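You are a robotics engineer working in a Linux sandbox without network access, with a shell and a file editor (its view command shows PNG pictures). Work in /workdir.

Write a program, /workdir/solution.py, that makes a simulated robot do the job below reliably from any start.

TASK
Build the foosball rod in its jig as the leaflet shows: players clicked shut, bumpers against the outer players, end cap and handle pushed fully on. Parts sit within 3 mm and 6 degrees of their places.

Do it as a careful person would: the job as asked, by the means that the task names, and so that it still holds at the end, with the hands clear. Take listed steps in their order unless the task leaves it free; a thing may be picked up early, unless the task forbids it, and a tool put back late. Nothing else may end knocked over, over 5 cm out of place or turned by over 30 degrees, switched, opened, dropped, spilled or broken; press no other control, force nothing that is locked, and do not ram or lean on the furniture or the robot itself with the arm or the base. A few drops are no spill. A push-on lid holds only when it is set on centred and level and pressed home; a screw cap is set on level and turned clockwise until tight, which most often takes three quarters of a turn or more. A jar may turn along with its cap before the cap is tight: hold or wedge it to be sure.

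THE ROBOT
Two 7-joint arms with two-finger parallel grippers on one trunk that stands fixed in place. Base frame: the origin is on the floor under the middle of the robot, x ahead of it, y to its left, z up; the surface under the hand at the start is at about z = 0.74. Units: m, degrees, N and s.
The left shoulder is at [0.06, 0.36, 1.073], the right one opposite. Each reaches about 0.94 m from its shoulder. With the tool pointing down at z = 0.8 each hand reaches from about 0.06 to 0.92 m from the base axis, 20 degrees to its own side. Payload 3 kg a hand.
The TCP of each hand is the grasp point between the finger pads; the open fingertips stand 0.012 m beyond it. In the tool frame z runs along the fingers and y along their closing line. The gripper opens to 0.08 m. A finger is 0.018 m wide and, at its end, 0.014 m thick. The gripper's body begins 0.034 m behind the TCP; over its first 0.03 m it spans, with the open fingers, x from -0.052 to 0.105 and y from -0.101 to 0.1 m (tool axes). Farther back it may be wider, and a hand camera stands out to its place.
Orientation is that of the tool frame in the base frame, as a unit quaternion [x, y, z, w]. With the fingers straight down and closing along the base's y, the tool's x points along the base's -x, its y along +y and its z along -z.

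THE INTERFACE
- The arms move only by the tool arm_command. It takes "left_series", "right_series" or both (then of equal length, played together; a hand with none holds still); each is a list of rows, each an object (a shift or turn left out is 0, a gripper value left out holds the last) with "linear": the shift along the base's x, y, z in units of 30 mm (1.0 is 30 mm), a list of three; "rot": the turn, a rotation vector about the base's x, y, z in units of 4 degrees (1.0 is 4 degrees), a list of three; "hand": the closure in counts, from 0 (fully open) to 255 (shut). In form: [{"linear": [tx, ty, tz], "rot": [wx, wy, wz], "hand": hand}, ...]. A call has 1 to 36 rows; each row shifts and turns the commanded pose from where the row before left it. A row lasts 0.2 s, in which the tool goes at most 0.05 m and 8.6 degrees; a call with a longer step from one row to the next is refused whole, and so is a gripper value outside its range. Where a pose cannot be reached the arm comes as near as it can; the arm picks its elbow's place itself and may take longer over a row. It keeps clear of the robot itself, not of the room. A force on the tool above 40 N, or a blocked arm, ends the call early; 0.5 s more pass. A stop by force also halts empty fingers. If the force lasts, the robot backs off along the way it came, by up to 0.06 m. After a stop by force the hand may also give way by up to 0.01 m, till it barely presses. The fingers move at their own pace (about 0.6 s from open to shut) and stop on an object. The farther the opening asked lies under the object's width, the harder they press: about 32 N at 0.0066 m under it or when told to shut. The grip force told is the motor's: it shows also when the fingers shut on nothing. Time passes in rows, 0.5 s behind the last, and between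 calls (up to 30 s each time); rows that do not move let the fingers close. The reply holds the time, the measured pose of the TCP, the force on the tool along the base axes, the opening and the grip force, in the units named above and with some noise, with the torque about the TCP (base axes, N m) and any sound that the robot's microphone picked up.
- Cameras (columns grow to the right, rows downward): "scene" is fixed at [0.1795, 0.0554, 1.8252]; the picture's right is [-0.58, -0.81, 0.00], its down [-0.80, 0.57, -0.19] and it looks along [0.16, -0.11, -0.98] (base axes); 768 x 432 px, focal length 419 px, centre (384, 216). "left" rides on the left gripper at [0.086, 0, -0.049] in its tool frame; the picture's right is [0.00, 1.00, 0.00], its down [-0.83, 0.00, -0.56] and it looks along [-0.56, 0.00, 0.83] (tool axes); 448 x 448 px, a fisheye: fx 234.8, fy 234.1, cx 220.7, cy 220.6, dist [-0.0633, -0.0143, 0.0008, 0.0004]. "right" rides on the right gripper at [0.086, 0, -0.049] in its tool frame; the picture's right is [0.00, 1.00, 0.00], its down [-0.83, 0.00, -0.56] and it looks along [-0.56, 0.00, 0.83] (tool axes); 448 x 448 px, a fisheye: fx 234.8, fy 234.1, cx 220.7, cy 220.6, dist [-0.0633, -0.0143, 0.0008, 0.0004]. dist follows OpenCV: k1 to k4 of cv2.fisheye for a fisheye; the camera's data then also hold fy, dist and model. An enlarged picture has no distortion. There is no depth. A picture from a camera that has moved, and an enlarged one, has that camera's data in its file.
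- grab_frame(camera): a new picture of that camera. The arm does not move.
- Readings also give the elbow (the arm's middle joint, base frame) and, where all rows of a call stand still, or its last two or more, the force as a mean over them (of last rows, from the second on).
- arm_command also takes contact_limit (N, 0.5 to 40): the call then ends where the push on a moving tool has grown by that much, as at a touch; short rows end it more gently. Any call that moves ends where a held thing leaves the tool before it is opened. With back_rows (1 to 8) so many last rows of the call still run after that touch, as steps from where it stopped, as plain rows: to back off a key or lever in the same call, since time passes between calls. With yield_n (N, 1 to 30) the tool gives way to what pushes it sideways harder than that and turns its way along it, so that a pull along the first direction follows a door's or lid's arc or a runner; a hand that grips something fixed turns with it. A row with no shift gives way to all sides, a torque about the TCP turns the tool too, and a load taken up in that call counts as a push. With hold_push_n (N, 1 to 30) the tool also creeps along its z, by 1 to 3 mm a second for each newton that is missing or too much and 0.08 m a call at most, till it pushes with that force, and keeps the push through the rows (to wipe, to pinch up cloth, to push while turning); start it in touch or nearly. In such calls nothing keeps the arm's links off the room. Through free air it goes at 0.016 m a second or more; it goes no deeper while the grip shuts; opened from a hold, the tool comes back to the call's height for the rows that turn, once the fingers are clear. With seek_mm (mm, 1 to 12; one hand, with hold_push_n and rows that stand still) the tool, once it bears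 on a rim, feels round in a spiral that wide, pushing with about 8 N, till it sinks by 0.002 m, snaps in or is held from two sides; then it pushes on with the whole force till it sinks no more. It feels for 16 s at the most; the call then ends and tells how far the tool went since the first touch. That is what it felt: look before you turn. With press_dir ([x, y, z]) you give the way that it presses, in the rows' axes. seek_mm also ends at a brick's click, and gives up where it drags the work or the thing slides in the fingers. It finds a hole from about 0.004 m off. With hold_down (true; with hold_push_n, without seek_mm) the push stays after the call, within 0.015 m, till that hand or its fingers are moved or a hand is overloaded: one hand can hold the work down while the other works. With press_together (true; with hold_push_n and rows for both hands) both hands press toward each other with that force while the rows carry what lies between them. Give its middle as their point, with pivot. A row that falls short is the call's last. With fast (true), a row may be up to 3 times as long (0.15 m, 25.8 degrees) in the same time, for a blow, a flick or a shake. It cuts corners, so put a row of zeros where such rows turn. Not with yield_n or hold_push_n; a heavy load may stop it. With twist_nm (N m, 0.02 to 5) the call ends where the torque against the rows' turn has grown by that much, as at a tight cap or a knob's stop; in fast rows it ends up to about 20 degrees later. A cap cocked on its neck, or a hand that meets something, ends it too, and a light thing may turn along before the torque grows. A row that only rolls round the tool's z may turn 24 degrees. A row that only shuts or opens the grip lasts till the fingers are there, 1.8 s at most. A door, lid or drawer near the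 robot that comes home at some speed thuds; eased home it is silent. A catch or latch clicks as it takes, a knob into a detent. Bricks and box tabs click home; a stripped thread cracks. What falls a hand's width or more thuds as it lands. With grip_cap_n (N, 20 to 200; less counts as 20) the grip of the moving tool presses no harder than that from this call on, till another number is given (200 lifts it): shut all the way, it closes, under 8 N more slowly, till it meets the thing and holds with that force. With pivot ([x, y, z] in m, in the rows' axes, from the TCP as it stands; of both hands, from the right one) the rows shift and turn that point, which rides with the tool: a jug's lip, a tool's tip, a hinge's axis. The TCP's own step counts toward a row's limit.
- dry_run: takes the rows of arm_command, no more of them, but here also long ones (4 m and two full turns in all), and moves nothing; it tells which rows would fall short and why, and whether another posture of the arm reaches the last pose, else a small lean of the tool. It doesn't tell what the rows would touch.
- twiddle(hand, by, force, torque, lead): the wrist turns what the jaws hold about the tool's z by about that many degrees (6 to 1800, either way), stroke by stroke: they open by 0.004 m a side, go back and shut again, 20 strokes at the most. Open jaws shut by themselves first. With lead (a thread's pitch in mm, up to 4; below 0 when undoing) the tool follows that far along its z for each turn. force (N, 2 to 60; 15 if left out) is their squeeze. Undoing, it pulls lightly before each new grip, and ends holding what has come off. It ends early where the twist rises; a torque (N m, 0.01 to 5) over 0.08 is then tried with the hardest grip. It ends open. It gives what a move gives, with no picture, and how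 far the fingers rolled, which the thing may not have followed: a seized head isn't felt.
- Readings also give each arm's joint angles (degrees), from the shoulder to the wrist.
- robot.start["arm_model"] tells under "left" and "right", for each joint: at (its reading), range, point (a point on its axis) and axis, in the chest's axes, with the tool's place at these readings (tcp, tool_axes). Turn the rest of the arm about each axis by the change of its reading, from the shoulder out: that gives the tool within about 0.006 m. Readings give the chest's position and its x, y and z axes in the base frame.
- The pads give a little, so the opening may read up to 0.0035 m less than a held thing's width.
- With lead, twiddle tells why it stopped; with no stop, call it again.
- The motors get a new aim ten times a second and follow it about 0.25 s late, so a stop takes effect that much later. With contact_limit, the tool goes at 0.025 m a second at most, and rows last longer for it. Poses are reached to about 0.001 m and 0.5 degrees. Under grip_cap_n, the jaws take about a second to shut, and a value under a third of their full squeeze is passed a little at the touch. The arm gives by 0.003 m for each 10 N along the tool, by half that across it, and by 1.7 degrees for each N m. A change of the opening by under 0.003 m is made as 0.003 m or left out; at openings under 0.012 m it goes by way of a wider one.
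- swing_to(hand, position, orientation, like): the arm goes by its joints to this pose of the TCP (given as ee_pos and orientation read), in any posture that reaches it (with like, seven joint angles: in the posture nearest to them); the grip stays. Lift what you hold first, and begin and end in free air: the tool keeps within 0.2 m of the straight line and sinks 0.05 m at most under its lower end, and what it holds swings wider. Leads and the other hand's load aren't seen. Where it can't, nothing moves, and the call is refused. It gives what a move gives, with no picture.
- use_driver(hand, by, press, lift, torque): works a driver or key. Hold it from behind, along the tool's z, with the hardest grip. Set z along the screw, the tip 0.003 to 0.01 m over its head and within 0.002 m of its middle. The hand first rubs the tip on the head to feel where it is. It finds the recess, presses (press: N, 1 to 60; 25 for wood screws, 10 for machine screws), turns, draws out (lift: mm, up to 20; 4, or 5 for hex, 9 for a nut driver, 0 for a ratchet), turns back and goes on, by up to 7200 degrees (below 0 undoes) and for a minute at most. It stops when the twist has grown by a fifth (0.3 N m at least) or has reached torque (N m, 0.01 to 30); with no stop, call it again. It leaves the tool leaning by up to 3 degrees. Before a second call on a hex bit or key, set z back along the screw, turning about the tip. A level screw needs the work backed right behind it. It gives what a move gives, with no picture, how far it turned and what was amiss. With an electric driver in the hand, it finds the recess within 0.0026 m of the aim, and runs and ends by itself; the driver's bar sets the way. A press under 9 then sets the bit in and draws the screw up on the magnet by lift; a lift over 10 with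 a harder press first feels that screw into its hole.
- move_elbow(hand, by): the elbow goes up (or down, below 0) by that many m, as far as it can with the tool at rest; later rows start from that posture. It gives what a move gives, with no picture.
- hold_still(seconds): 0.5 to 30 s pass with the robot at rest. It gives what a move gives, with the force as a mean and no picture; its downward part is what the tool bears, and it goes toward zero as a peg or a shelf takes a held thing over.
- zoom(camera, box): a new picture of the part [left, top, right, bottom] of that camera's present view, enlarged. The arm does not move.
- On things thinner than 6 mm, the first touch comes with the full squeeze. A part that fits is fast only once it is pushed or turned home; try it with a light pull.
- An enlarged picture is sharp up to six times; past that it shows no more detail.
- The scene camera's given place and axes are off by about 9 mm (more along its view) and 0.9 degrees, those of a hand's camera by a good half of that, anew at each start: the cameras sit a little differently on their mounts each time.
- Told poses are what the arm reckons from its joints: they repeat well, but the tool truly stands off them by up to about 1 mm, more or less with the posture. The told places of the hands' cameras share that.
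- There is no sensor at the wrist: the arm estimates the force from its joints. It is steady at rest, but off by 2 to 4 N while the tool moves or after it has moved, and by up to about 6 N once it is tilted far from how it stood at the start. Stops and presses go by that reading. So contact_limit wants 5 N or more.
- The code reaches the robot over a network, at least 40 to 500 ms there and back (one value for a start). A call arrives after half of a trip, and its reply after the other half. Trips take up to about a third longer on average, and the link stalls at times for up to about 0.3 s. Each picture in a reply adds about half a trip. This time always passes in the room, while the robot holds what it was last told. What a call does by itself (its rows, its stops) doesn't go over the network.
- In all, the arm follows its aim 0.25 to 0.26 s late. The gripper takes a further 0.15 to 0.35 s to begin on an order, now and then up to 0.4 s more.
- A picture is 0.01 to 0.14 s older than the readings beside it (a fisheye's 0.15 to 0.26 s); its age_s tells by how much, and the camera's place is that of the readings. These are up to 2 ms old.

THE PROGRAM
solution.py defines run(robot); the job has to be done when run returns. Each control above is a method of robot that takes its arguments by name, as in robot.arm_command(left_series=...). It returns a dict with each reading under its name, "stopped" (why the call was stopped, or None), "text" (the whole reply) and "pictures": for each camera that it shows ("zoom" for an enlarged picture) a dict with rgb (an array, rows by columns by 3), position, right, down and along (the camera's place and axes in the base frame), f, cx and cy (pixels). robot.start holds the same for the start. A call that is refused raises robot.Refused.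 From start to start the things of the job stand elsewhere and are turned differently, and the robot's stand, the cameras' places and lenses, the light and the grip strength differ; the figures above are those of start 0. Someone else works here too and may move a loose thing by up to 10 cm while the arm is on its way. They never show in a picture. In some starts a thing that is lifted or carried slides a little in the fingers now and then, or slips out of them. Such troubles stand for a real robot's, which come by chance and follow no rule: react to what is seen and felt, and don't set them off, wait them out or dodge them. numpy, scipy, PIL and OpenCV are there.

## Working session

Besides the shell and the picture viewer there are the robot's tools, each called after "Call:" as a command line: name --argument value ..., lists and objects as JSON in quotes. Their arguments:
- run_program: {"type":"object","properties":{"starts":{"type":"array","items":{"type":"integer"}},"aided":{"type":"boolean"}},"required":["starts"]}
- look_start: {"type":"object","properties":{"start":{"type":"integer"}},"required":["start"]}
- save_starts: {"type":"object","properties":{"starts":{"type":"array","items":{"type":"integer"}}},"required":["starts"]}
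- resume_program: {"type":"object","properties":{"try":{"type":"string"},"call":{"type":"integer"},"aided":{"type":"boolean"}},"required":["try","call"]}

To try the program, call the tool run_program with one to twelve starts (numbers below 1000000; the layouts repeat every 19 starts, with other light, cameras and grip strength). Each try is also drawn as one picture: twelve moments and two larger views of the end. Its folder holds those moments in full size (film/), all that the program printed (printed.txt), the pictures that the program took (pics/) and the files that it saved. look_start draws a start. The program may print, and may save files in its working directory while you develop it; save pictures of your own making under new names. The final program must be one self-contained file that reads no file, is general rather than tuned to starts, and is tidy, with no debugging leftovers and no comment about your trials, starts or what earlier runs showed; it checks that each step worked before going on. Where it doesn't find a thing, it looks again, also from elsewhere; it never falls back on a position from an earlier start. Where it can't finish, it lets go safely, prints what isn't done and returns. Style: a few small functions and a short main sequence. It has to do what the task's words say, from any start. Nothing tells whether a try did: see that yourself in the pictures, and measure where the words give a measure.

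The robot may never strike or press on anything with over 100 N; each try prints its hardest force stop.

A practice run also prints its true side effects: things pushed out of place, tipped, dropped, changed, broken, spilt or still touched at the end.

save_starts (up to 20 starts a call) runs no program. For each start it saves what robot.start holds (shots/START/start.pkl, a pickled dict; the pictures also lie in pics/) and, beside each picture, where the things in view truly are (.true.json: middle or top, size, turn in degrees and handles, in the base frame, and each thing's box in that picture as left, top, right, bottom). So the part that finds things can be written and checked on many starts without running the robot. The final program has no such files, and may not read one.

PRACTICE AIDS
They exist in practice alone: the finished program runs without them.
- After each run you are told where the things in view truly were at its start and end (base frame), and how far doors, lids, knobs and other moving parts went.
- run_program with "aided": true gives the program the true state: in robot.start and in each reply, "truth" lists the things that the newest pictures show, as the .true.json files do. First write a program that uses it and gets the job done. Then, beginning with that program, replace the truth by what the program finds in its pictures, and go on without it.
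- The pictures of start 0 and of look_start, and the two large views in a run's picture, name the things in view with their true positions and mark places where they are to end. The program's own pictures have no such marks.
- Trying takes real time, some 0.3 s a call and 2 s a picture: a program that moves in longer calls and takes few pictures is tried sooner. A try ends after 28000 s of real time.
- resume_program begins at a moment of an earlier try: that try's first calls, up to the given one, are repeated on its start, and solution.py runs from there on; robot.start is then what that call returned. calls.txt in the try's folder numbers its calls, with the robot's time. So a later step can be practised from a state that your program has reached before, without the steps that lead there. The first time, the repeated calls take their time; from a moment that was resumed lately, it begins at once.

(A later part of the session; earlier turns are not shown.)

```bash
cd /workdir && cat dev/bench.py
```

```text
# The map of the table

FRONT_EDGE, SIDE_EDGE = -0.195, 0.625  # the table's edges, from the jig that is fixed to it
TELLTALE = {BACK: "green", FRONT: "green", BUMPER: "black", CAP: "yellow", HANDLE: "red"}
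COUNTS = {BACK: 3, FRONT: 3, BUMPER: 2, CAP: 1, HANDLE: 1}
KINDS = ((FRONT, 9, range(0, 360, 10), 0.33), (HANDLE, 19, range(0, 180, 10), 0.5),  # shape, height, yaws, least share
         (CAP, 14, range(0, 180, 15), 0.5), (BUMPER, 16, range(0, 180, 15), 0.55))
STUBBY = [(yaw, 0, 0) for yaw in range(0, 180, 30)] + [(0, 90, 0)]  # yaw, pitch and roll of the ways to lie
LIES = {HALF_PLAYER: [(0, 0, 0), (0, 0, 20), (0, 0, -20), (0, 0, 90), (0, 15, 0), (0, -15, 0)],
        BUMPER: STUBBY, CAP: STUBBY + [(0, -90, 0)], HANDLE: [(0, 0, 0), (180, 0, 0), (0, 12, 0), (0, -12, 0)]}


class Thing:
    """A shape at a place. It is sure while nothing can have changed the way it lies."""

    def __init__(self, shape, frame):
        self.shape, self.frame, self.sure = shape, frame, False

    @property
    def stray(self):
        return self.shape is not self.shape.kind

    @property
    def points(self):
        return apply(self.frame, self.shape.skin[0])

    @property
    def middle(self):
        return self.points.mean(axis=0)

    def covers(self, other):
        """Whether the other thing lies partly in this one's place."""
        return (self.shape.top(apply(inv(self.frame), other.points[::5])[:, :2])[0] != "").mean() > 0.15

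    def range(self, view):
        """How far off the thing seems in a view, its slant counted in."""
        line = (view.frame - self.frame)[:3, 3]
        return line @ line / line[2]

    def visible(self, view):
        """The share of the thing that nothing hides in a view."""
        return view.values(view.clear, self.points).mean()

    def plain_in(self, view):
        """Whether a view shows the thing's place near and whole."""
        return self.range(view) < 0.4 and self.visible(view) > 0.75

    def shows(self, view, maps, colour=None):
        """How well the thing shows one of its colours in a set of the view's maps."""
        colour = colour or TELLTALE[self.shape.kind]
        points = self.points[self.shape.skin[1] == colour]
        clear = view.values(view.clear, points)
        return (view.values(maps[colour], points) * clear).sum() / (clear.sum() + 5)

    def explain(self, views):
        """Keep the thing from being taken for something else."""
        for view in views:
            colours = ["wood"] if "wood" in self.shape.colours else view.maps
            view.blank([view.unexplained[colour] for colour in colours], self.shape, self.frame, 3)
            if self.shape is ROD:
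                view.hide(ROD, self.frame)


class Relief:
    """The heights of a set of things over the table, widened by a margin (mm)."""

    def __init__(self, things, margin):
        self.heights = np.full((650, 1200), TABLE, np.float32)
        for thing in things:
            points = thing.points
            np.maximum.at(self.heights, self.cells(points), points[:, 2] + 2 * MM)
        self.heights = cv2.dilate(self.heights, np.ones((margin + 1,) * 2, np.uint8))

    @staticmethod
    def cells(points):
        return tuple(np.clip((points[:, :2] + [0, 1.2]) / (2 * MM), 0, [649, 1199]).astype(int).T)

    def clears(self, frame, points):
        """Whether points, given in a frame, lie above everything."""
        points = apply(frame, points)
        return (points[:, 2] >= self.heights[self.cells(points)]).all()


def sheet(low, high, z):
    """Points all over a level rectangle given in mm."""
    return np.insert(grid(low, np.add(high, 0.1), 3), 2, z, axis=1) * MM


@lru_cache(None)
def underside(width, opening):
    """Points on the lower faces of a hand that shuts from an opening to a width (mm)."""
    outer = opening / 2 + 14.5
    finger = np.vstack([sheet((-9, -outer), (9, -width / 2 - 4), -12), sheet((-9, -outer - 6), (9, -outer), 12),
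                        sheet((-9, -outer - 12), (9, -outer - 6), 19)])
    return np.vstack([finger, finger * [1, -1, 1], sheet((-24, -102), (24, 102), 32),
                      sheet((-105, -36), (54, 36), 38), *(sheet((54, -50), (54, 50), z) for z in range(65, 200, 8))])


def footprint(shape, margin, z):
    """Points on a level rectangle round a shape, z (mm) above its bottom."""
    return sheet(shape.low[:2] / MM - margin, shape.high[:2] / MM + margin, shape.low[2] / MM + z)


class Bench:
    """The map of the table: the fixed things, the loose parts, and the parts that are built in."""

    def __init__(self, jig):
        self.jig, self.fixed, self.loose, self.built, self.rod = jig, [Thing(JIG, jig)], [], [], None
        self.lost_at = pose(0.17) @ jig  # where a missing part is looked for first

    @property
    def rests(self):
        return [thing for thing in self.fixed if thing.shape in RESTS]

    def parts(self, shape):
        return [thing for thing in self.loose if thing.shape is shape]

    def missing(self, *left_out):
        """The kinds of which the map has too few."""
        kinds = [thing.shape.kind for thing in self.others(*left_out)]
        return [shape for shape, count in COUNTS.items() if kinds.count(shape) < count]

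    def lacks(self, shape, *left_out):
        """Whether a part of this shape's colour is missing."""
        return TELLTALE[shape] in map(TELLTALE.get, self.missing(*left_out))

    def lose(self, thing):
        """Take a part that is no longer in its place off the map."""
        self.loose.remove(thing)
        self.lost_at = thing.frame

    def on_table(self, thing):
        x, y, _ = thing.middle - self.jig[:3, 3]
        return x > FRONT_EDGE and abs(y) < SIDE_EDGE

    def others(self, *things):
        """All that is on the map but these things."""
        return [thing for thing in (*self.fixed, *self.loose, *self.built, self.rod) if thing not in things]

    def explain(self, views, *left_out):
        """Keep the known things from being taken for others. A back stays in sight where a front may lie on it."""
        fronts = [thing for thing in left_out if thing.shape.kind is FRONT]
        for thing in self.others(*left_out):
            if thing.shape is not BACK or not any(map(thing.covers, fronts)):
                thing.explain(views)

    def find_fixtures(self, views):
        """Find the rod on its rest, the leaflet and the parts' rests."""
        self.fixed[0].explain(views)
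        frame = search(ROD_REST, views, self.jig, 8 * MM, np.arange(-21, 22, 1.5))[0][1]
        frame, share, _ = refine(ROD_REST, frame, views, (5, 5, 0, 0, 0, 2))
        score, leaflet = find_leaflet([view for view in views if view.frame[0, 2] > 0.5], frame)
        if share < 0.35 or score < 0.5:
            raise Mishap("the rod's rest or the leaflet was not seen")
        self.rod = Thing(ROD, lifted(frame, 28 * MM))
        self.fixed[1:] = Thing(ROD_REST, frame), Thing(LEAFLET, leaflet)
        self.fixed[1].explain(views)
        for _, frame in search(RESTS[1], views, self.jig, 6 * MM, range(0, 180, 5))[:2]:
            fits = [(shape, *refine(shape, frame, views, (10, 5, 0, 0, 0, 4), reaches=WIDE[:-1])) for shape in RESTS]
            shape, frame, _, _ = max(fits, key=lambda fit: fit[2])
            self.fixed.append(Thing(shape, frame))

    def rested(self, shape, frame):
        """The frame, level and at the height where the shape lies on what is under most of it."""
        frame = pose(*frame[:2, 3], TABLE, numbers(frame)[3])
        points, tops = apply(frame, shape.skin[0][::7]), TABLE
        for thing in self.fixed + [thing for thing in self.built if thing.shape is BACK]:
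            if gap(thing.frame, frame)[0] < 320:
                _, surface = thing.shape.top(apply(inv(thing.frame), points)[:, :2])
                tops = np.maximum(tops, thing.frame[2, 3] + surface[:, 2])
        return at_height(frame, np.median(tops) - shape.low[2])

    def fit(self, thing, views):
        """The part that lies about where the thing is, the share of it that is confirmed, and its best view."""
        views = sorted(views, key=lambda view: -thing.visible(view) ** 2 / thing.range(view))[:2]
        shape, guesses = thing.shape, [thing.frame]
        if shape is FRONT:
            shape = FRONT if thing.shows(views[0], views[0].maps, "stripe") > 0.35 else BACK
        else:
            yaw = self.likely_yaw(shape, thing.frame)
            turns = [(numbers(thing.frame)[3] - yaw + 90) % 180 - 90] if shape is HANDLE else (0, -30, 30, -60, 60, 90)
            guesses = [pose(*thing.frame[:3, 3], yaw + turn) for turn in turns]
        fits = [refine(shape, guess, views, (5, 5, 0, 0, 0, 8)) for guess in guesses]
        frame, share, _ = max(fits, key=lambda fit: fit[1] + 0.08 * (gap(fit[0], guesses[0])[1] < 15))
        if gap(frame, self.rested(shape, frame))[0] > 1:
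            frame, share, _ = refine(shape, self.rested(shape, frame), views, (5, 5, 0, 0, 0, 8), reaches=WIDE)
        return Thing(shape, frame), share, views[0]

    def likely_yaw(self, shape, frame):
        """How a round part would lie: as before, else along the nearest rest with its opening towards the jig."""
        for old in self.loose[::-1]:
            if old.shape is shape and gap(old.frame, frame)[0] < 120:
                return numbers(old.frame)[3]
        rest = min(self.rests, key=lambda rest: gap(rest.frame, frame)[0]).frame
        return numbers(rest)[3] + 180 * (rest[1, 0] * (frame - self.jig)[1, 3] > 0)

    def detect(self, views, known, keen, shape, height, yaws, least):
        """The parts of a kind that the views show, each with its best view."""
        frames = [thing.frame for thing in known]
        frames += [frame for _, frame in search(shape, views, self.jig, height * MM, yaws)]
        guesses = [Thing(shape, self.rested(shape, frame)) for frame in frames]
        fits = [self.fit(guess, views) for guess in guesses
                if any(guess.range(view) < 0.7 and guess.shows(view, view.unexplained) > 0.2 for view in views)]
        for thing, share, view in sorted(fits, key=lambda fit: -fit[1]):
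            sought = keen and self.lacks(shape)
            if (share > (0.15 if sought else least) and self.on_table(thing)
                    and thing.visible(view) > 0.4 and thing.shows(view, view.unexplained) > 0.28):
                thing.explain(views)
                yield thing, view

    def observe(self, views, keen=False):
        """Bring the map of the loose parts up to date. A keen look takes even a poor likeness for a missing part."""
        lying = [thing for thing in self.loose if not thing.stray]
        self.explain(views, *lying)
        for kind in KINDS:
            known = [thing for thing in lying if TELLTALE[thing.shape] == TELLTALE[kind[0]]]
            for thing, view in self.detect(views, known, keen, *kind):
                old = next((old for old in known if old.covers(thing)), None)
                if old is None:
                    self.loose.append(thing)
                    continue
                known.remove(old)
                if thing.plain_in(view):
                    old.shape, old.frame = thing.shape, thing.frame
            for thing in known:
                if any(thing.plain_in(view) and thing.shows(view, view.unexplained) < 0.2 for view in views):
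                    self.lose(thing)
                else:
                    thing.explain(views)

    def attitude(self, shape, near, views):
        """The frame of a part that may lie in any way and at any height near a frame, and the share of it confirmed."""
        height, yaws = (9 * MM, range(0, 360, 10)) if shape is HALF_PLAYER else (1.3 * shape.high[2], range(0, 180, 15))
        found = [(score - gap(frame, near)[0] / 500, lifted(frame, level)) for level in np.arange(0, 50, 8) * MM
                 for score, frame in search(shape, views, self.jig, level + height, yaws)]
        guess = max(found, key=lambda candidate: candidate[0])[1]
        lies = [pose(0, 0, 0, *turns) for turns in LIES[shape]]
        guesses = [guess @ lifted(lie, -apply(lie, np.vstack(shape.solids))[:, 2].min()) for lie in lies]
        fits = [refine(shape, guess, views, (5, 5, 5, 10, 10, 10)) for guess in guesses]
        return max(fits, key=lambda fit: fit[1])[:2]

    def examine(self, thing, views):
        """Find out from close views what a part is and how it lies. A back that is face down rocks on its pegs."""
        shape = thing.shape.kind
        self.explain(views, thing)
        frame, share = self.attitude(HALF_PLAYER if shape in (BACK, FRONT) else shape, thing.frame, views)
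        seen = Thing(shape.tipped(inv(levelled(frame)) @ frame), levelled(frame))
        colour = np.median([seen.shows(view, view.maps) for view in views])
        unexplained = np.median([seen.shows(view, view.unexplained) for view in views])
        is_another = any(gap(other.frame, frame)[0] < 6 for other in self.loose + self.built if other is not thing)
        if (is_another or share < (0.35 if self.lacks(shape, thing) else 0.55) or not self.on_table(seen)
                or colour < (0.75 if shape is BUMPER else 0.4) or unexplained < 0.2):
            return self.lose(thing)
        raised = apply(frame, core(shape, -12))[2] - TABLE - (shape.high - shape.low)[2] / 2
        flat = abs(frame[2, 0]) < 0.15 and raised < 8 * MM
        if shape in (BACK, FRONT):
            striped = np.mean([Thing(FRONT, frame).shows(view, view.maps, "stripe") for view in views]) > 0.3
            missing = self.missing(thing)
            shape = FRONT if striped or (FRONT in missing and BACK not in missing) else BACK
            flat = flat and frame[2, 2] > 0.985 and raised < 3 * MM
            if not striped and (shape is FRONT or (not flat and raised < 8 * MM)):
                frame, flat = frame @ pose(z=HALF, roll=180), False
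        elif np.cos(np.radians(numbers(frame)[3] - numbers(thing.frame)[3])) < 0:
            frame = frame @ pose(yaw=180)
        if flat:
            thing.shape, thing.frame = shape, self.rested(shape, frame)
        else:
            thing.shape = shape.tipped(inv(levelled(frame)) @ frame)
            thing.frame = at_height(levelled(frame), max(frame[2, 3], TABLE + MM / 2 - thing.shape.low[2]))
        thing.sure = True


# Grips

Grip = namedtuple("Grip", "frame width opening")
Pick = namedtuple("Pick", "arm grip slide")
PLAYER_HOLDS = (-57, 0, 22), (32, 0, 18), (-40, 0, 17), (-22, 0, 25)  # place along the part, turn, width
HOLDS = {BACK: ((2.5, 0, 30), *PLAYER_HOLDS), FRONT: ((18, 0, 30), (2.5, 0, 30), *PLAYER_HOLDS),
         BUMPER: ((-2, 0, 24), (0, 90, 22)), CAP: ((0, 0, 21), (0, 90, 24)),
         HANDLE: ((0, 0, 30), (-28, 0, 30), (28, 0, 30))}


def core(shape, along):
    """The point of a part's centre line at a place (mm) along it."""
    return apply(shape.tilt, [along * MM, 0, (shape.kind.low + shape.kind.high)[2] / 2])


def grips(shape, for_building):
    """The ways to hold a part, each from deep to shallow. It is built in by its first hold, with the camera behind."""
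    is_player = shape.kind in (BACK, FRONT)
    holds, heights = HOLDS[shape.kind], (3, 5.5, 7.8, 10) if is_player else (2.5, 4.5, 6.5)
    if abs(shape.tilt[2, 0]) > 0.8:
        holds, heights = [(0, turn, shape.high[1] * 2 / MM) for turn in range(0, 180, 30)], (11,)
    elif is_player and abs(shape.tilt[2, 2]) < 0.6:
        holds = [(along, turn, 12) for along, turn, _ in holds]
    holds, flips = (holds[:1], (0,)) if for_building else (holds, (0, 180))
    return [[Grip(lifted(pose(*core(shape, along), turn + flip), height * MM), width, width + room)
             for height in heights if core(shape, along)[2] + (height - 12.8) * MM > shape.low[2]]
            for room in (16, 9) for along, turn, width in holds for flip in flips]


def usual_grip(shape):
    """The grip with which a part is best built in."""
    return grips(shape, True)[0][0]


class Room:
    """The room that obstacles leave to hands and parts. A part may lie under the rod, but under nothing else."""

    def __init__(self, obstacles, margin):
        self.all = Relief(obstacles, margin)
        self.roof = Relief([thing for thing in obstacles if thing.shape is ROD], margin)
        self.walls = Relief([thing for thing in obstacles if thing.shape is not ROD], margin)

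    def admits(self, arm, frame, grip):
        """Whether an arm can come down to a part at this frame, and shut or open there."""
        hand = frame @ grip.frame
        return arm.reaches(hand) and self.all.clears(hand, underside(grip.width, grip.opening))

    def slide(self, thing, arm, grip):
        """The shortest level shift after which a part can be lifted, or None."""
        skin = thing.shape.skin[0][::3]
        if self.roof.clears(thing.frame, skin):
            return np.zeros(3)
        sole, shut = np.insert(skin[:, :2], 2, thing.shape.low[2] + 5 * MM, axis=1), grip._replace(opening=grip.width)
        for length, yaw in product(range(15, 100, 10), range(0, 360, 30)):
            shift = apply(pose(yaw=yaw), [length * MM, 0, 0])
            way = [pose(*share * shift) @ thing.frame for share in np.linspace(1, 0.15, 10)]
            if self.roof.clears(way[0], skin) and all(
                    self.walls.clears(frame, sole) and self.admits(arm, frame, shut) for frame in way):
                return shift
        return None

    def picks(self, thing, arms, for_building):
        """The ways in which the arms can take a part, the best first."""
        for ways, arm in product(grips(thing.shape, for_building), arms):
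            grip = next((grip for grip in ways if self.admits(arm, thing.frame, grip)), None)
            if not grip or (for_building and arm.stretch(thing.frame @ grip.frame) < CRAMPED):
                continue
            if (slide := self.slide(thing, arm, grip)) is not None:
                yield Pick(arm, grip, slide)
```

```bash
cd /workdir && cat dev/vis.py
```

```text
"""Builds the foosball rod in its jig with both arms.

The hand cameras find each thing by fitting a model of its shape to the colour borders in their pictures. A map of the
table tells where the hands have room. Each step is checked by sight, touch or sound, and done again after a mishap.
Frames are 4 x 4 matrices in metres; shapes, slacks and margins are given in millimetres, and angles in degrees.
"""
from collections import namedtuple
from contextlib import suppress
from functools import cached_property, lru_cache
from itertools import chain, cycle, islice, product

import cv2
import numpy as np
from scipy.spatial import ConvexHull
from scipy.spatial.transform import Rotation

MM = 0.001
TABLE = 0.74
inv = np.linalg.inv


# Geometry


def pose(x=0.0, y=0.0, z=0.0, yaw=0.0, pitch=0.0, roll=0.0):
    """A 4 x 4 frame from a place in metres and turns in degrees."""
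    frame = np.eye(4)
    frame[:3, :3] = Rotation.from_euler("ZYX", [yaw, pitch, roll], degrees=True).as_matrix()
    frame[:3, 3] = x, y, z
    return frame


def nudge(vector):
    """The frame of a small shift and rotation vector."""
    frame = np.eye(4)
    frame[:3, :3] = Rotation.from_rotvec(vector[3:]).as_matrix()
    frame[:3, 3] = vector[:3]
    return frame


def apply(frame, points):
    """Points that are given in a frame, in the frame's parent."""
    return np.asarray(points, float) @ frame[:3, :3].T + frame[:3, 3]


def numbers(frame):
    """Place and yaw, pitch and roll of a frame."""
    return np.concatenate([frame[:3, 3], Rotation.from_matrix(frame[:3, :3]).as_euler("ZYX", degrees=True)])


def lifted(frame, by):
    return pose(z=by) @ frame


def at_height(frame, height):
    return lifted(frame, height - frame[2, 3])


def gap(one, other):
    """Distance (mm) and angle (degrees) between two frames."""
    between = inv(one) @ other
    return np.linalg.norm(between[:3, 3]) / MM, np.degrees(Rotation.from_matrix(between[:3, :3]).magnitude())


def levelled(frame):
    """The frame with the same place and heading that lies level."""
    return pose(*frame[:3, 3], np.degrees(np.arctan2(frame[1, 0], frame[0, 0])))


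def grid(low, high, step):
    """Places (x, y) all over a rectangle."""
    return np.mgrid[low[0]:high[0]:step, low[1]:high[1]:step].reshape(2, -1).T


# Models of the things

def slab(outline, low, high):
    """Corners of a prism whose outline is given as (x, half width) pairs, in mm."""
    return np.array([(x, s * w, z) for x, w in outline for s in (-1, 1) for z in (low, high)], float)


def turned(profile, order=(0, 1, 2)):
    """Points of a body of revolution given as (place along the axis, radius) pairs, in mm."""
    angles = np.linspace(0, 2 * np.pi, 20, endpoint=False)
    return np.array([(x, r * np.cos(a), r * np.sin(a)) for x, r in profile for a in angles])[:, order]


class Shape:
    """A thing made of coloured convex solids. Those of a plain colour show by their edges alone."""

    def __init__(self, name, *solids, step=1.5, plain=()):
        self.name, self.step, self.plain = name, step * MM, plain
        self.kind, self.tilt = self, np.eye(4)
        self.colours = np.array([colour for colour, _ in solids] + [""])
        self.solids = [points * MM for _, points in solids]
        self.low, self.high = np.vstack(self.solids).min(axis=0), np.vstack(self.solids).max(axis=0)
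        self.planes, edges = [], []
        for index, points in enumerate(self.solids):
            hull = ConvexHull(points)
            self.planes.append(np.unique(hull.equations.round(7), axis=0))
            for face, corners in enumerate(hull.simplices):
                for k, other in enumerate(hull.neighbors[face]):
                    if other > face:
                        a, b = hull.points[np.delete(corners, k)]
                        edges.append([index, *a, *b, *hull.equations[face], *hull.equations[other]])
        self.edges = np.array(edges)

    def tipped(self, tilt):
        """The shape of the same thing when it does not lie as it should."""
        shape = Shape(self.name, *zip(self.colours, (apply(tilt, solid) / MM for solid in self.solids)))
        shape.kind, shape.tilt = self, tilt
        return shape

    def cast(self, origins, rays):
        """Which solid each ray meets first (-1 for none), and after how many ray lengths."""
        which, depth = np.full(len(rays), -1), np.full(len(rays), np.inf)
        for index, planes in enumerate(self.planes):
            slope = rays @ planes[:, :3].T + 1e-12
            reach = -(origins @ planes[:, :3].T + planes[:, 3]) / slope
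            enter = np.where(slope < 0, reach, 0).max(axis=1)
            hit = (enter < np.where(slope > 0, reach, np.inf).min(axis=1)) & (enter < depth)
            which[hit], depth[hit] = index, enter[hit]
        return which, depth

    def top(self, places):
        """The colours and the points of the upper surface over places (x, y); the colour is empty beside the shape."""
        which, depth = self.cast(np.insert(places, 2, 1, axis=1), np.tile([0, 0, -1], (len(places), 1)))
        return self.colours[which], np.insert(places, 2, 1 - depth, axis=1)

    @cached_property
    def skin(self):
        """Points all over the upper surface, and their colours."""
        colours, points = self.top(grid(self.low[:2] + 0.3 * MM, self.high[:2], 1.5 * MM))
        return points[colours != ""], colours[colours != ""]

    def outline(self, eye):
        """Points on the colour borders seen from the eye, their outward directions and both colours."""
        facing = [self.edges[:, k:k + 4] @ np.append(eye, 1) > 0 for k in (7, 11)]
        edges = self.edges[facing[0] != facing[1]]
        counts = np.ceil(np.linalg.norm(edges[:, 4:7] - edges[:, 1:4], axis=1) / self.step).astype(int)
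        edges = np.repeat(edges, counts, axis=0)
        along = edges[:, 4:7] - edges[:, 1:4]
        points = edges[:, 1:4] + along * np.concatenate([(np.arange(n) + 0.5) / n for n in counts])[:, None]
        out = np.cross(along, points - eye)
        out *= (np.sign((out * (edges[:, 7:10] + edges[:, 11:14])).sum(axis=1)) / np.linalg.norm(out, axis=1))[:, None]
        inner, _ = self.cast(eye, points - 0.2 * MM * out - eye)
        outer, depth = self.cast(eye, points + 0.6 * MM * out - eye)
        inside, outside = self.colours[edges[:, 0].astype(int)], self.colours[outer]
        keep = (self.colours[inner] == inside) & (inside != outside) & (depth > 0.98)
        return points[keep], out[keep], inside[keep], outside[keep]


def player(name, *extras):
    """A player half, with its origin under the groove's middle and its head towards +x."""
    return Shape(name, ("black", slab([(-64, 11), (-51, 11)], 0, 11)), ("green", slab([(-51, 7), (-29, 9)], 0, 11)),
                 ("white", slab([(-29, 11), (-12, 13)], 0, 11)), ("green", slab([(22, 5), (25, 5)], 0, 11)), *extras)


def head(*profile):
    """A player half's head, from (height, radius) pairs."""
    return "green", turned(profile, (1, 2, 0)) + [31, 0, 0]


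def channel(name, length, width):
    """A parts rest: a floor between two rails."""
    rail = slab([(-length / 2, 2), (length / 2, 2)], 0, 7.5)
    return Shape(name, ("wood", slab([(-length / 2, width / 2), (length / 2, width / 2)], 0, 5)),
                 *[("wood", rail + [0, s * (width / 2 - 2), 0]) for s in (-1, 1)], step=2.5)


PITCH = 130 * MM  # from nest to nest
FLOOR = 30 * MM  # of a nest, above the table
HALF = 11 * MM  # thickness of a player half
TIP = 342 * MM  # from the rod's middle to its ends
BACK = player("player back", ("green", slab([(-12, 15), (-6, 15)], 0, 11)), ("green", slab([(-6, 15), (6, 15)], 0, 5)),
              ("green", slab([(6, 15), (17, 15), (22, 10)], 0, 11)), head((0, 9), (11, 9)))
FRONT = player("player front", ("green", slab([(-12, 15), (17, 15), (22, 10)], 0, 11)), head((0, 9), (7, 9), (11, 5)),
               *[("stripe", slab([(-10.5, 2.2), (19.5, 2.2)], 11, 11.1) + [0, y, 0]) for y in (-8, 0, 8)])
HALF_PLAYER = player("player half", ("green", slab([(-12, 15), (17, 15), (22, 10)], 0, 11)), head((0, 9), (11, 9)))
BUMPER = Shape("bumper", ("black", turned([(-11, 9.5), (-9, 12), (9, 12), (11, 9.5)])))
CAP = Shape("end cap", ("yellow", turned([(-12, 7), (-9, 10.5), (11, 10.5), (12, 9.5)])))
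HANDLE = Shape("handle", ("red", turned([(-47.5, 9.5), (-45, 13), (-39, 15), (10, 15), (33, 14)])),
               ("red", turned([(33, 14), (41, 15), (46, 15), (47.5, 13.5)])))
ROD = Shape("rod", ("steel", turned([(-289.5, 6), (340, 6), (342, 4.8)], (1, 0, 2))),
            ("black", turned([(-339.5, 6.05), (-289.5, 6.05)], (1, 0, 2))),
            ("steel", turned([(-342, 4.8), (-339.5, 6)], (1, 0, 2))),
            *[("steel", turned([(s * 16, 6), (s * 18, 8.5), (s * 21.5, 8.5)], (1, 0, 2))) for s in (-1, 1)],
            step=2, plain=("steel",))
BAND = Shape("black band", ("black", turned([(-25, 6), (25, 6)], (1, 0, 2))))
JIG = Shape("jig", ("wood", slab([(-75.5, 174.5), (51.5, 174.5)], 0, 13.7)),
            *[(colour, slab(outline, low, high) + [0, y, 0]) for y in (-130, 0, 130) for colour, outline, low, high in (
                ("wood", [(-69.5, 16.4), (-50, 16.4)], 13.7, 35.6), ("wood", [(-50, 14), (27, 14)], 13.7, 29.9),
                ("nest", [(-48, 14), (22, 14)], 29.9, 30), ("wood", [(27, 14.4), (45.5, 14.4)], 13.7, 35.6))],
            step=2.5, plain=("nest",))
ROD_REST = Shape("rod rest", ("wood", slab([(-13, 210), (13, 210)], 0, 6)),
                 *[("wood", slab([(-26, 10), (26, 10)], 0, 24) + [0, y, 0]) for y in (-220, 220)], step=3)
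RESTS = channel("short rest", 170, 26), channel("long rest", 200, 29)
FINGER = Shape("finger", ("pad", slab([(-9, 7.25), (9, 7.25)], -12, 12) + [0, 7.25, 0]),
               ("arm", np.array([(x, y, z) for y, z in ((6, 12), (15, 12), (27, 26), (27, 40), (12, 40))
                                 for x in (-9, 9)])))
LEAFLET = Shape("leaflet", *[("paper", slab([(x - 4, 216), (200, 216)], 0, 2 * x + 10)) for x in range(0, 140, 5)])


# Vision

WIDE = 8, 5, 3, 2, 1.2, 0.8  # how far (mm) a fit looks for borders, round by round
USUAL, NARROW = WIDE[1:], WIDE[2:]


def ramp(values, zero, one):
    """A soft threshold."""
    return np.clip((values - zero) / (one - zero), 0, 1)


def colour_maps(rgb):
    """How much each pixel looks like each colour, judged against the grey of the table."""
    logs = np.log(cv2.GaussianBlur(rgb, (0, 0), 0.7) + 4)
    warm, golden = logs[..., 0] - logs[..., 1], logs[..., 1] - logs[..., 2]
    for _ in range(3):
        tint = np.hypot(warm, golden) + (logs[..., 1] < np.log(60))
        grey = tint <= max(0.22, np.percentile(tint, 1))
        warm, golden = warm - np.median(warm[grey]), golden - np.median(golden[grey])
    bright = np.exp(logs.max(axis=2) - np.median(logs.max(axis=2)[grey]))
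    wood = ramp(warm, 0.06, 0.18) * ramp(golden, 0.1, 0.26)
    return {
        "green": ramp(-warm, 0.2, 0.6),
        "wood": wood,
        "nest": wood,
        "stripe": ramp(golden + 0.6 * warm, 0.15, 0.5) * ramp(warm, -0.5, -0.2),
        "yellow": ramp(golden - 1.5 * warm, 0.15, 0.4) * ramp(warm, 0.0, 0.1) * ramp(bright, 0.6, 0.9),
        "red": ramp(warm - golden, -0.05, 0.1) * ramp(warm, 0.2, 0.35),
        "black": ramp(bright, 0.7, 0.45) * ramp(np.hypot(warm, golden), 0.45, 0.25),
    }


def sample(image, spots):
    """The values of an image at a list or a grid of pixel places."""
    table = spots.reshape(len(spots), -1, 2).astype(np.float32)
    return cv2.remap(image, table, None, cv2.INTER_LINEAR).reshape(spots.shape[:-1] + image.shape[2:])


class View:
    """A picture of a hand camera, with the camera's frame."""

    def __init__(self, picture, mount):
        self.lens = picture
        self.rgb = picture["rgb"].astype(np.float32)
        self.maps = colour_maps(self.rgb)
        self.unexplained = {colour: image.copy() for colour, image in self.maps.items()}
        rows, columns = np.indices(self.rgb.shape[:2])
        self.clear = ((np.hypot(columns - picture["cx"], rows - picture["cy"]) < 215) & (rows < 385)).astype(np.float32)
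        axes = np.column_stack([picture["right"], picture["down"], picture["along"]])
        self.frame = nudge([*picture["position"], *Rotation.from_matrix(axes).as_rotvec()]) @ mount

    def project(self, points):
        """Pixels of points given in the camera's frame."""
        lens = self.lens
        off_axis = np.hypot(points[..., 0], points[..., 1]) + 1e-12
        angle = np.minimum(np.arctan2(off_axis, points[..., 2]), 1.5)
        radius = angle * np.polyval([*lens["dist"][::-1], 1], angle ** 2)
        centre = lens["cx"] - 0.5, lens["cy"] - 0.5
        return points[..., :2] * (radius / off_axis)[..., None] * [lens["f"], lens["fy"]] + centre

    def values(self, image, points):
        """What one of the view's maps holds at points given in the base frame."""
        return sample(image, self.project(apply(inv(self.frame), points)))

    def blank(self, images, shape, frame, margin):
        """Wipe a shape out of some of the view's maps."""
        covered = np.zeros(self.clear.shape, np.uint8)
        for index in range(len(shape.solids)):
            edges = shape.edges[shape.edges[:, 0] == index]
            points = np.linspace(edges[:, 1:4], edges[:, 4:7], 6).reshape(-1, 3)
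            pixels = self.project(apply(inv(self.frame) @ frame, points))
            cv2.fillConvexPoly(covered, cv2.convexHull(np.rint(pixels).astype(np.int32)), 1)
        covered = cv2.dilate(covered, np.ones((2 * margin + 1,) * 2, np.uint8))
        for image in images:
            image[covered > 0] = 0

    def hide(self, shape, frame, margin=1):
        """Leave out from now on what a shape covers."""
        self.blank([self.clear], shape, frame, margin)

    def borders(self, shape, placed, reach):
        """Where the colour borders of a shape, placed in the camera's frame, show within reach (m) of their places."""
        points, out, inside, outside = shape.outline(inv(placed)[:3, 3])
        spots = self.project(apply(placed, points))
        seen = sample(self.clear, spots) > 0.5
        if not seen.any():
            return np.zeros((0, 3)), np.zeros((0, 2)), np.zeros((0, 2)), np.zeros(0)
        points, out, inside, outside, spots = (a[seen] for a in (points, out, inside, outside, spots))
        normals = self.project(apply(placed, points + MM * out)) - spots
        scale = np.linalg.norm(normals, axis=1, keepdims=True)
        normals /= scale
        span = np.maximum(reach / MM * scale, 1.5)
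        offsets = np.arange(-np.ceil(span.max()) - 2.5, np.ceil(span.max()) + 3, 0.5)
        lines = spots[:, None] + offsets[:, None] * normals[:, None]
        rgb = sample(self.rgb, lines)
        slope = np.linalg.norm(rgb[:, 5:-3] - rgb[:, 3:-5], axis=2)
        change = np.zeros_like(slope)
        for colour, image in self.maps.items():
            side = (inside == colour).astype(float) - (outside == colour)
            if side.any():
                amount = sample(image, lines)
                change += side[:, None] * (amount[:, :-8] - amount[:, 8:])
        plain = np.isin(inside, shape.plain)
        change[plain] = np.maximum(change[plain], 0.3)
        offsets = offsets[4:-4]
        score = slope * np.clip(change, 0, 0.6) * np.exp(-0.7 * (offsets / span) ** 2) * (abs(offsets) <= span)
        rows, best = np.arange(len(points)), score.argmax(axis=1).clip(1, len(offsets) - 2)
        before, peak, after = (slope[rows, best + k] for k in (-1, 0, 1))
        shift = np.clip((after - before) / np.maximum(2 * (2 * peak - before - after), 1e-3), -1, 1)
        spots = spots + (offsets[best] + 0.5 * shift)[:, None] * normals
        return points, normals, spots, ramp(score[rows, best], 1.0, 8.0)


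def refine(shape, frame, views, slack, mount_slack=(0,) * 6, reaches=USUAL):
    """Fit a shape's frame to the views, by the given slack (mm, degrees) along and about its axes.

    Returns the frame, the share of its borders that the views confirm, and the correction of the camera's mount.
    """
    scale = np.concatenate([slack, mount_slack]) * np.tile([MM] * 3 + [np.radians(1)] * 3, 2)
    state = np.zeros(12)

    def placed(view, state):
        return inv(view.frame @ nudge(state[6:] * scale[6:])) @ frame @ nudge(state[:6] * scale[:6])

    def errors(state):
        return np.concatenate([((view.project(apply(placed(view, state), points)) - spots) * normals).sum(axis=1)
                               for view, (points, normals, spots, _) in zip(views, found)])

    for reach in reaches:
        found = [view.borders(shape, placed(view, state), reach * MM) for view in views]
        trust = np.concatenate([f[3] for f in found])
        base = errors(state)
        slopes = np.column_stack([(errors(state + 1e-3 * e) - base) / 1e-3 if s else 0 * base
                                  for e, s in zip(np.eye(12), scale)])
        step = np.zeros(12)
        for width in np.geomspace(3 * reach, 0.5 * reach + 0.2, 6):
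            weights = trust / (1 + ((base + slopes @ step) / width) ** 2) ** 2 * 0.5
            step = np.linalg.solve(slopes.T * weights @ slopes + np.eye(12), -slopes.T * weights @ base - state)
        state += step
    share = (trust * (abs(errors(state)) < 1.2)).sum() / max(len(trust), 20)
    return frame @ nudge(state[:6] * scale[:6]), share, nudge(state[6:] * scale[6:])


def search(shape, views, table, height, yaws, step=3 * MM):
    """Frames, best first, at which a shape lying flat matches the colours that are not yet explained in the views."""
    xs, ys = np.mgrid[-0.19:0.42:step, -0.645:0.645:step]
    plane = apply(table, np.dstack([xs, ys, np.full_like(xs, height)]))
    colours = [c for c in views[0].maps if c in shape.colours and c not in ("stripe", "nest")]
    maps, total = 0, 1e-3
    for view in views:
        points = apply(inv(view.frame), plane)
        pixels, distance = view.project(points), np.linalg.norm(points, axis=2)
        weight = sample(view.clear, pixels) * (distance < 0.55) / distance ** 8
        maps, total = maps + weight * np.array([sample(view.unexplained[c], pixels) for c in colours]), total + weight
    maps = (maps / total).astype(np.float32)
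    radius = int(np.linalg.norm(np.maximum(-shape.low, shape.high)[:2]) / step) + 4
    places = np.mgrid[-radius:radius + 1, -radius:radius + 1].reshape(2, -1).T * step
    labels = shape.top(places)[0].reshape(2 * radius + 1, -1)
    labels[labels == "nest"] = "wood"
    around = cv2.dilate(np.uint8(labels != ""), np.ones((7, 7), np.uint8)) * (labels == "")
    weights = np.sqrt([(labels == c).sum() for c in colours])
    kernels = [np.float32(((labels == colour) / weight ** 2 - around / around.sum()) * weight / weights.sum())
               for colour, weight in zip(colours, weights)]
    scores = np.zeros((len(yaws), *plane.shape[:2]), np.float32)
    for score, yaw in zip(scores, yaws):
        turn = cv2.getRotationMatrix2D((radius, radius), float(yaw), 1)
        for image, kernel in zip(maps, kernels):
            score += cv2.filter2D(image, -1, cv2.warpAffine(kernel, turn, kernel.shape), borderType=cv2.BORDER_CONSTANT)
    best, turns, found = scores.max(axis=0), scores.argmax(axis=0), []
    while len(found) < 12 and (best.max() > 0.25 or not found):
        cell = np.unravel_index(best.argmax(), best.shape)
        found.append((best[cell], pose(*plane[cell][:2], TABLE, yaws[turns[cell]])))
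        best[np.linalg.norm(plane - plane[cell], axis=2) < 0.45 * max(shape.high - shape.low)] = 0
    return found


def find_leaflet(views, rod_rest):
    """The frame of the lower edge of the leaflet, a bright sheet that leans back behind the rod's rest."""
    def border(inset):
        spots = [(inset, y) for y in np.linspace(-0.2, 0.2, 15)]
        spots += [(up, side * (0.21 - inset)) for up in (0.015, 0.035, 0.055, 0.075) for side in (-1, 1)]
        return [(0.45 * up, y, 0.89 * up + 3 * MM) for up, y in spots]

    places = apply(rod_rest, np.mgrid[0.04:0.22:0.004, -0.25:0.25:0.008, 0:1].reshape(3, -1).T)
    shades = [np.log(cv2.GaussianBlur(view.rgb, (0, 0), 1).sum(axis=2) + 10) for view in views]
    found = []
    for yaw in np.arange(-27, 28, 1.5):
        inner, outer = (places[:, None] + apply(pose(yaw=yaw), border(inset)) for inset in (5 * MM, -5 * MM))
        scores = sum(np.clip(view.values(shade, inner) - view.values(shade, outer), -0.2, 0.2).mean(axis=1)
                     for view, shade in zip(views, shades))
        found.append((scores.max() / (0.2 * len(views)), pose(*places[scores.argmax()], yaw)))
    return max(found, key=lambda candidate: candidate[0])
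```

```bash
cd /workdir && ls runs/085_start1009 && cat runs/085_start1009/printed.txt && wc -l runs/085_start1009/calls.txt && cat dev/shot.py dev/replay.py dev/axial.py
```

```text
calls.txt
film
film.png
pics
printed.txt
solution.py
making room for the rod: the part has left the fingers
player front: the part has left the fingers
player front: no player front is to be seen
Not done: player front, bumpers, end cap, handle
599 runs/085_start1009/calls.txt
"""pictures by call number: shot.py RUN call call ... (crop=N for centre crop)"""
import sys,glob; sys.path.insert(0,'/workdir/dev')
from dbg import *
def pics(run):
    calls=[int(l.split()[0]) for l in open(f'/workdir/runs/{run}/calls.txt') if 'grab_frame' in l]
    files=[f for f in sorted(glob.glob(f'/workdir/runs/{run}/pics/*.png'),key=lambda f:int(f.split('/')[-1].split('_')[0])) if not f.split('/')[-1].startswith('000')]
    return dict(zip(calls,files))
if __name__=='__main__':
    P=pics(sys.argv[1]); ims=[]
    for c in sys.argv[2:]:
        k=max(x for x in P if x<=int(c)); im=load(P[k])['rgb'][::-1,::-1].copy(); cv2.putText(im,str(k),(5,20),0,0.7,(255,255,0),2); ims.append(im)
    save(ims,4)
"""offline views of a run without hooks: mounts from its calibration pictures"""
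import sys; sys.path.insert(0,'/workdir/dev')
from rep import *
def hand_of(d):
    C=S.View(d,np.eye(4)).frame
    cam=np.eye(4); cam[:3,:3]=np.array([[0,1,0],[-0.83,0,-0.56],[-0.56,0,0.83]]).T/np.array([1,np.hypot(.83,.56),np.hypot(.83,.56)]); cam[:3,3]=0.086,0,-0.049
    return C@S.inv(cam)@S.pose(pitch=180)
def look(P,c,mount,width):
    d=load(P[c]); v=S.View(d,mount); H=hand_of(d)
    for t in (0,180): v.hide(S.FINGER,H@S.pose(yaw=t)@S.pose(y=width/2),3)
    return v,H
def calib(P,calls,jig):
    mount=np.eye(4); V=[look(P,c,mount,0.08)[0] for c in calls]
    for reaches in ((12,9,6,4,3),S.NARROW):
        jig,share,m=S.refine(S.JIG,jig,V,(20,20,0,0,0,3),(5,5,5,.6,.6,.6),reaches); mount=mount@m
        for v in V: v.frame=v.frame@m
    return jig,mount,share
import sys; sys.path.insert(0,'/workdir/dev')
from rep import *
from multiprocessing import Pool
import os
def one(run):
    try: L,P=looks(run)
    except Exception: return None
    cs=[c for c in L if L[c]['who']=='lay_rod'][:2]
    if len(cs)<2 or '111' in run or not L[cs[0]]['truth']: return None
    out=[]
    for c in cs:
        l=L[c]; v=view(run,c); rod=l['hand']@l['load'][1]; B=bench(run,c)
        T=[t for t in l['truth'] if t['name']=='steel rod']
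        if not T: return None
        true=T[0]['centre'][1]-round(l['jig'][1,3],2)
        fits=[rod,S.refine(S.ROD,rod,[v],(1,4,0,0,0,.2))[0],S.refine(S.ROD,rod,[v],(1,1.5,0,0,0,.2),reaches=S.NARROW)[0],S.refine(S.ROD,rod,[v],(1,1.5,0,0,0,.2),reaches=(2,1.2,.8))[0]]
        for t in (*B.built,B.rod): v.hide(t.shape,t.frame)
        j=S.refine(S.JIG,l['jig'],[v],(2,2,1,0,0,.3),reaches=S.NARROW)[0]
        out.append([[((S.inv(J)@f)[1,3]-true)*1000 for f in fits] for J in (l['jig'],j)])
    return run,np.array(out)
if __name__=='__main__':
    runs=[os.path.basename(r) for p in ('055','058','065','068','069','07','083','084') for r in sorted(glob.glob(f'/workdir/runs/{p}*'))]
    R=[r for r in Pool(6).map(one,runs) if r]; A=np.array([r[1] for r in R]); print(len(A))
    for side,a in (('left',A[:,0]),('right',A[:,1]),('mean',A.mean(1))):
        for j in range(2):
            for k,n in enumerate(('grip','now','narrow','narrower')): e=a[:,j,k]; print(side,('cal jig','jig_in')[j],n,'mean %.2f sd %.2f min %.1f max %.1f'%(e.mean(),e.std(),e.min(),e.max()))
```

```bash
cd /workdir && cut -c1-170 runs/085_start1009/calls.txt | head -5; grep -n -i -E "left the|stop|slip|thud|heard" runs/085_start1009/calls.txt | cut -c1-220 | head -30
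```

```text
1 4.9 s arm_command
2 6.9 s swing_to
3 10.6 s arm_command
4 16.2 s arm_command
5 16.7 s grab_frame
```

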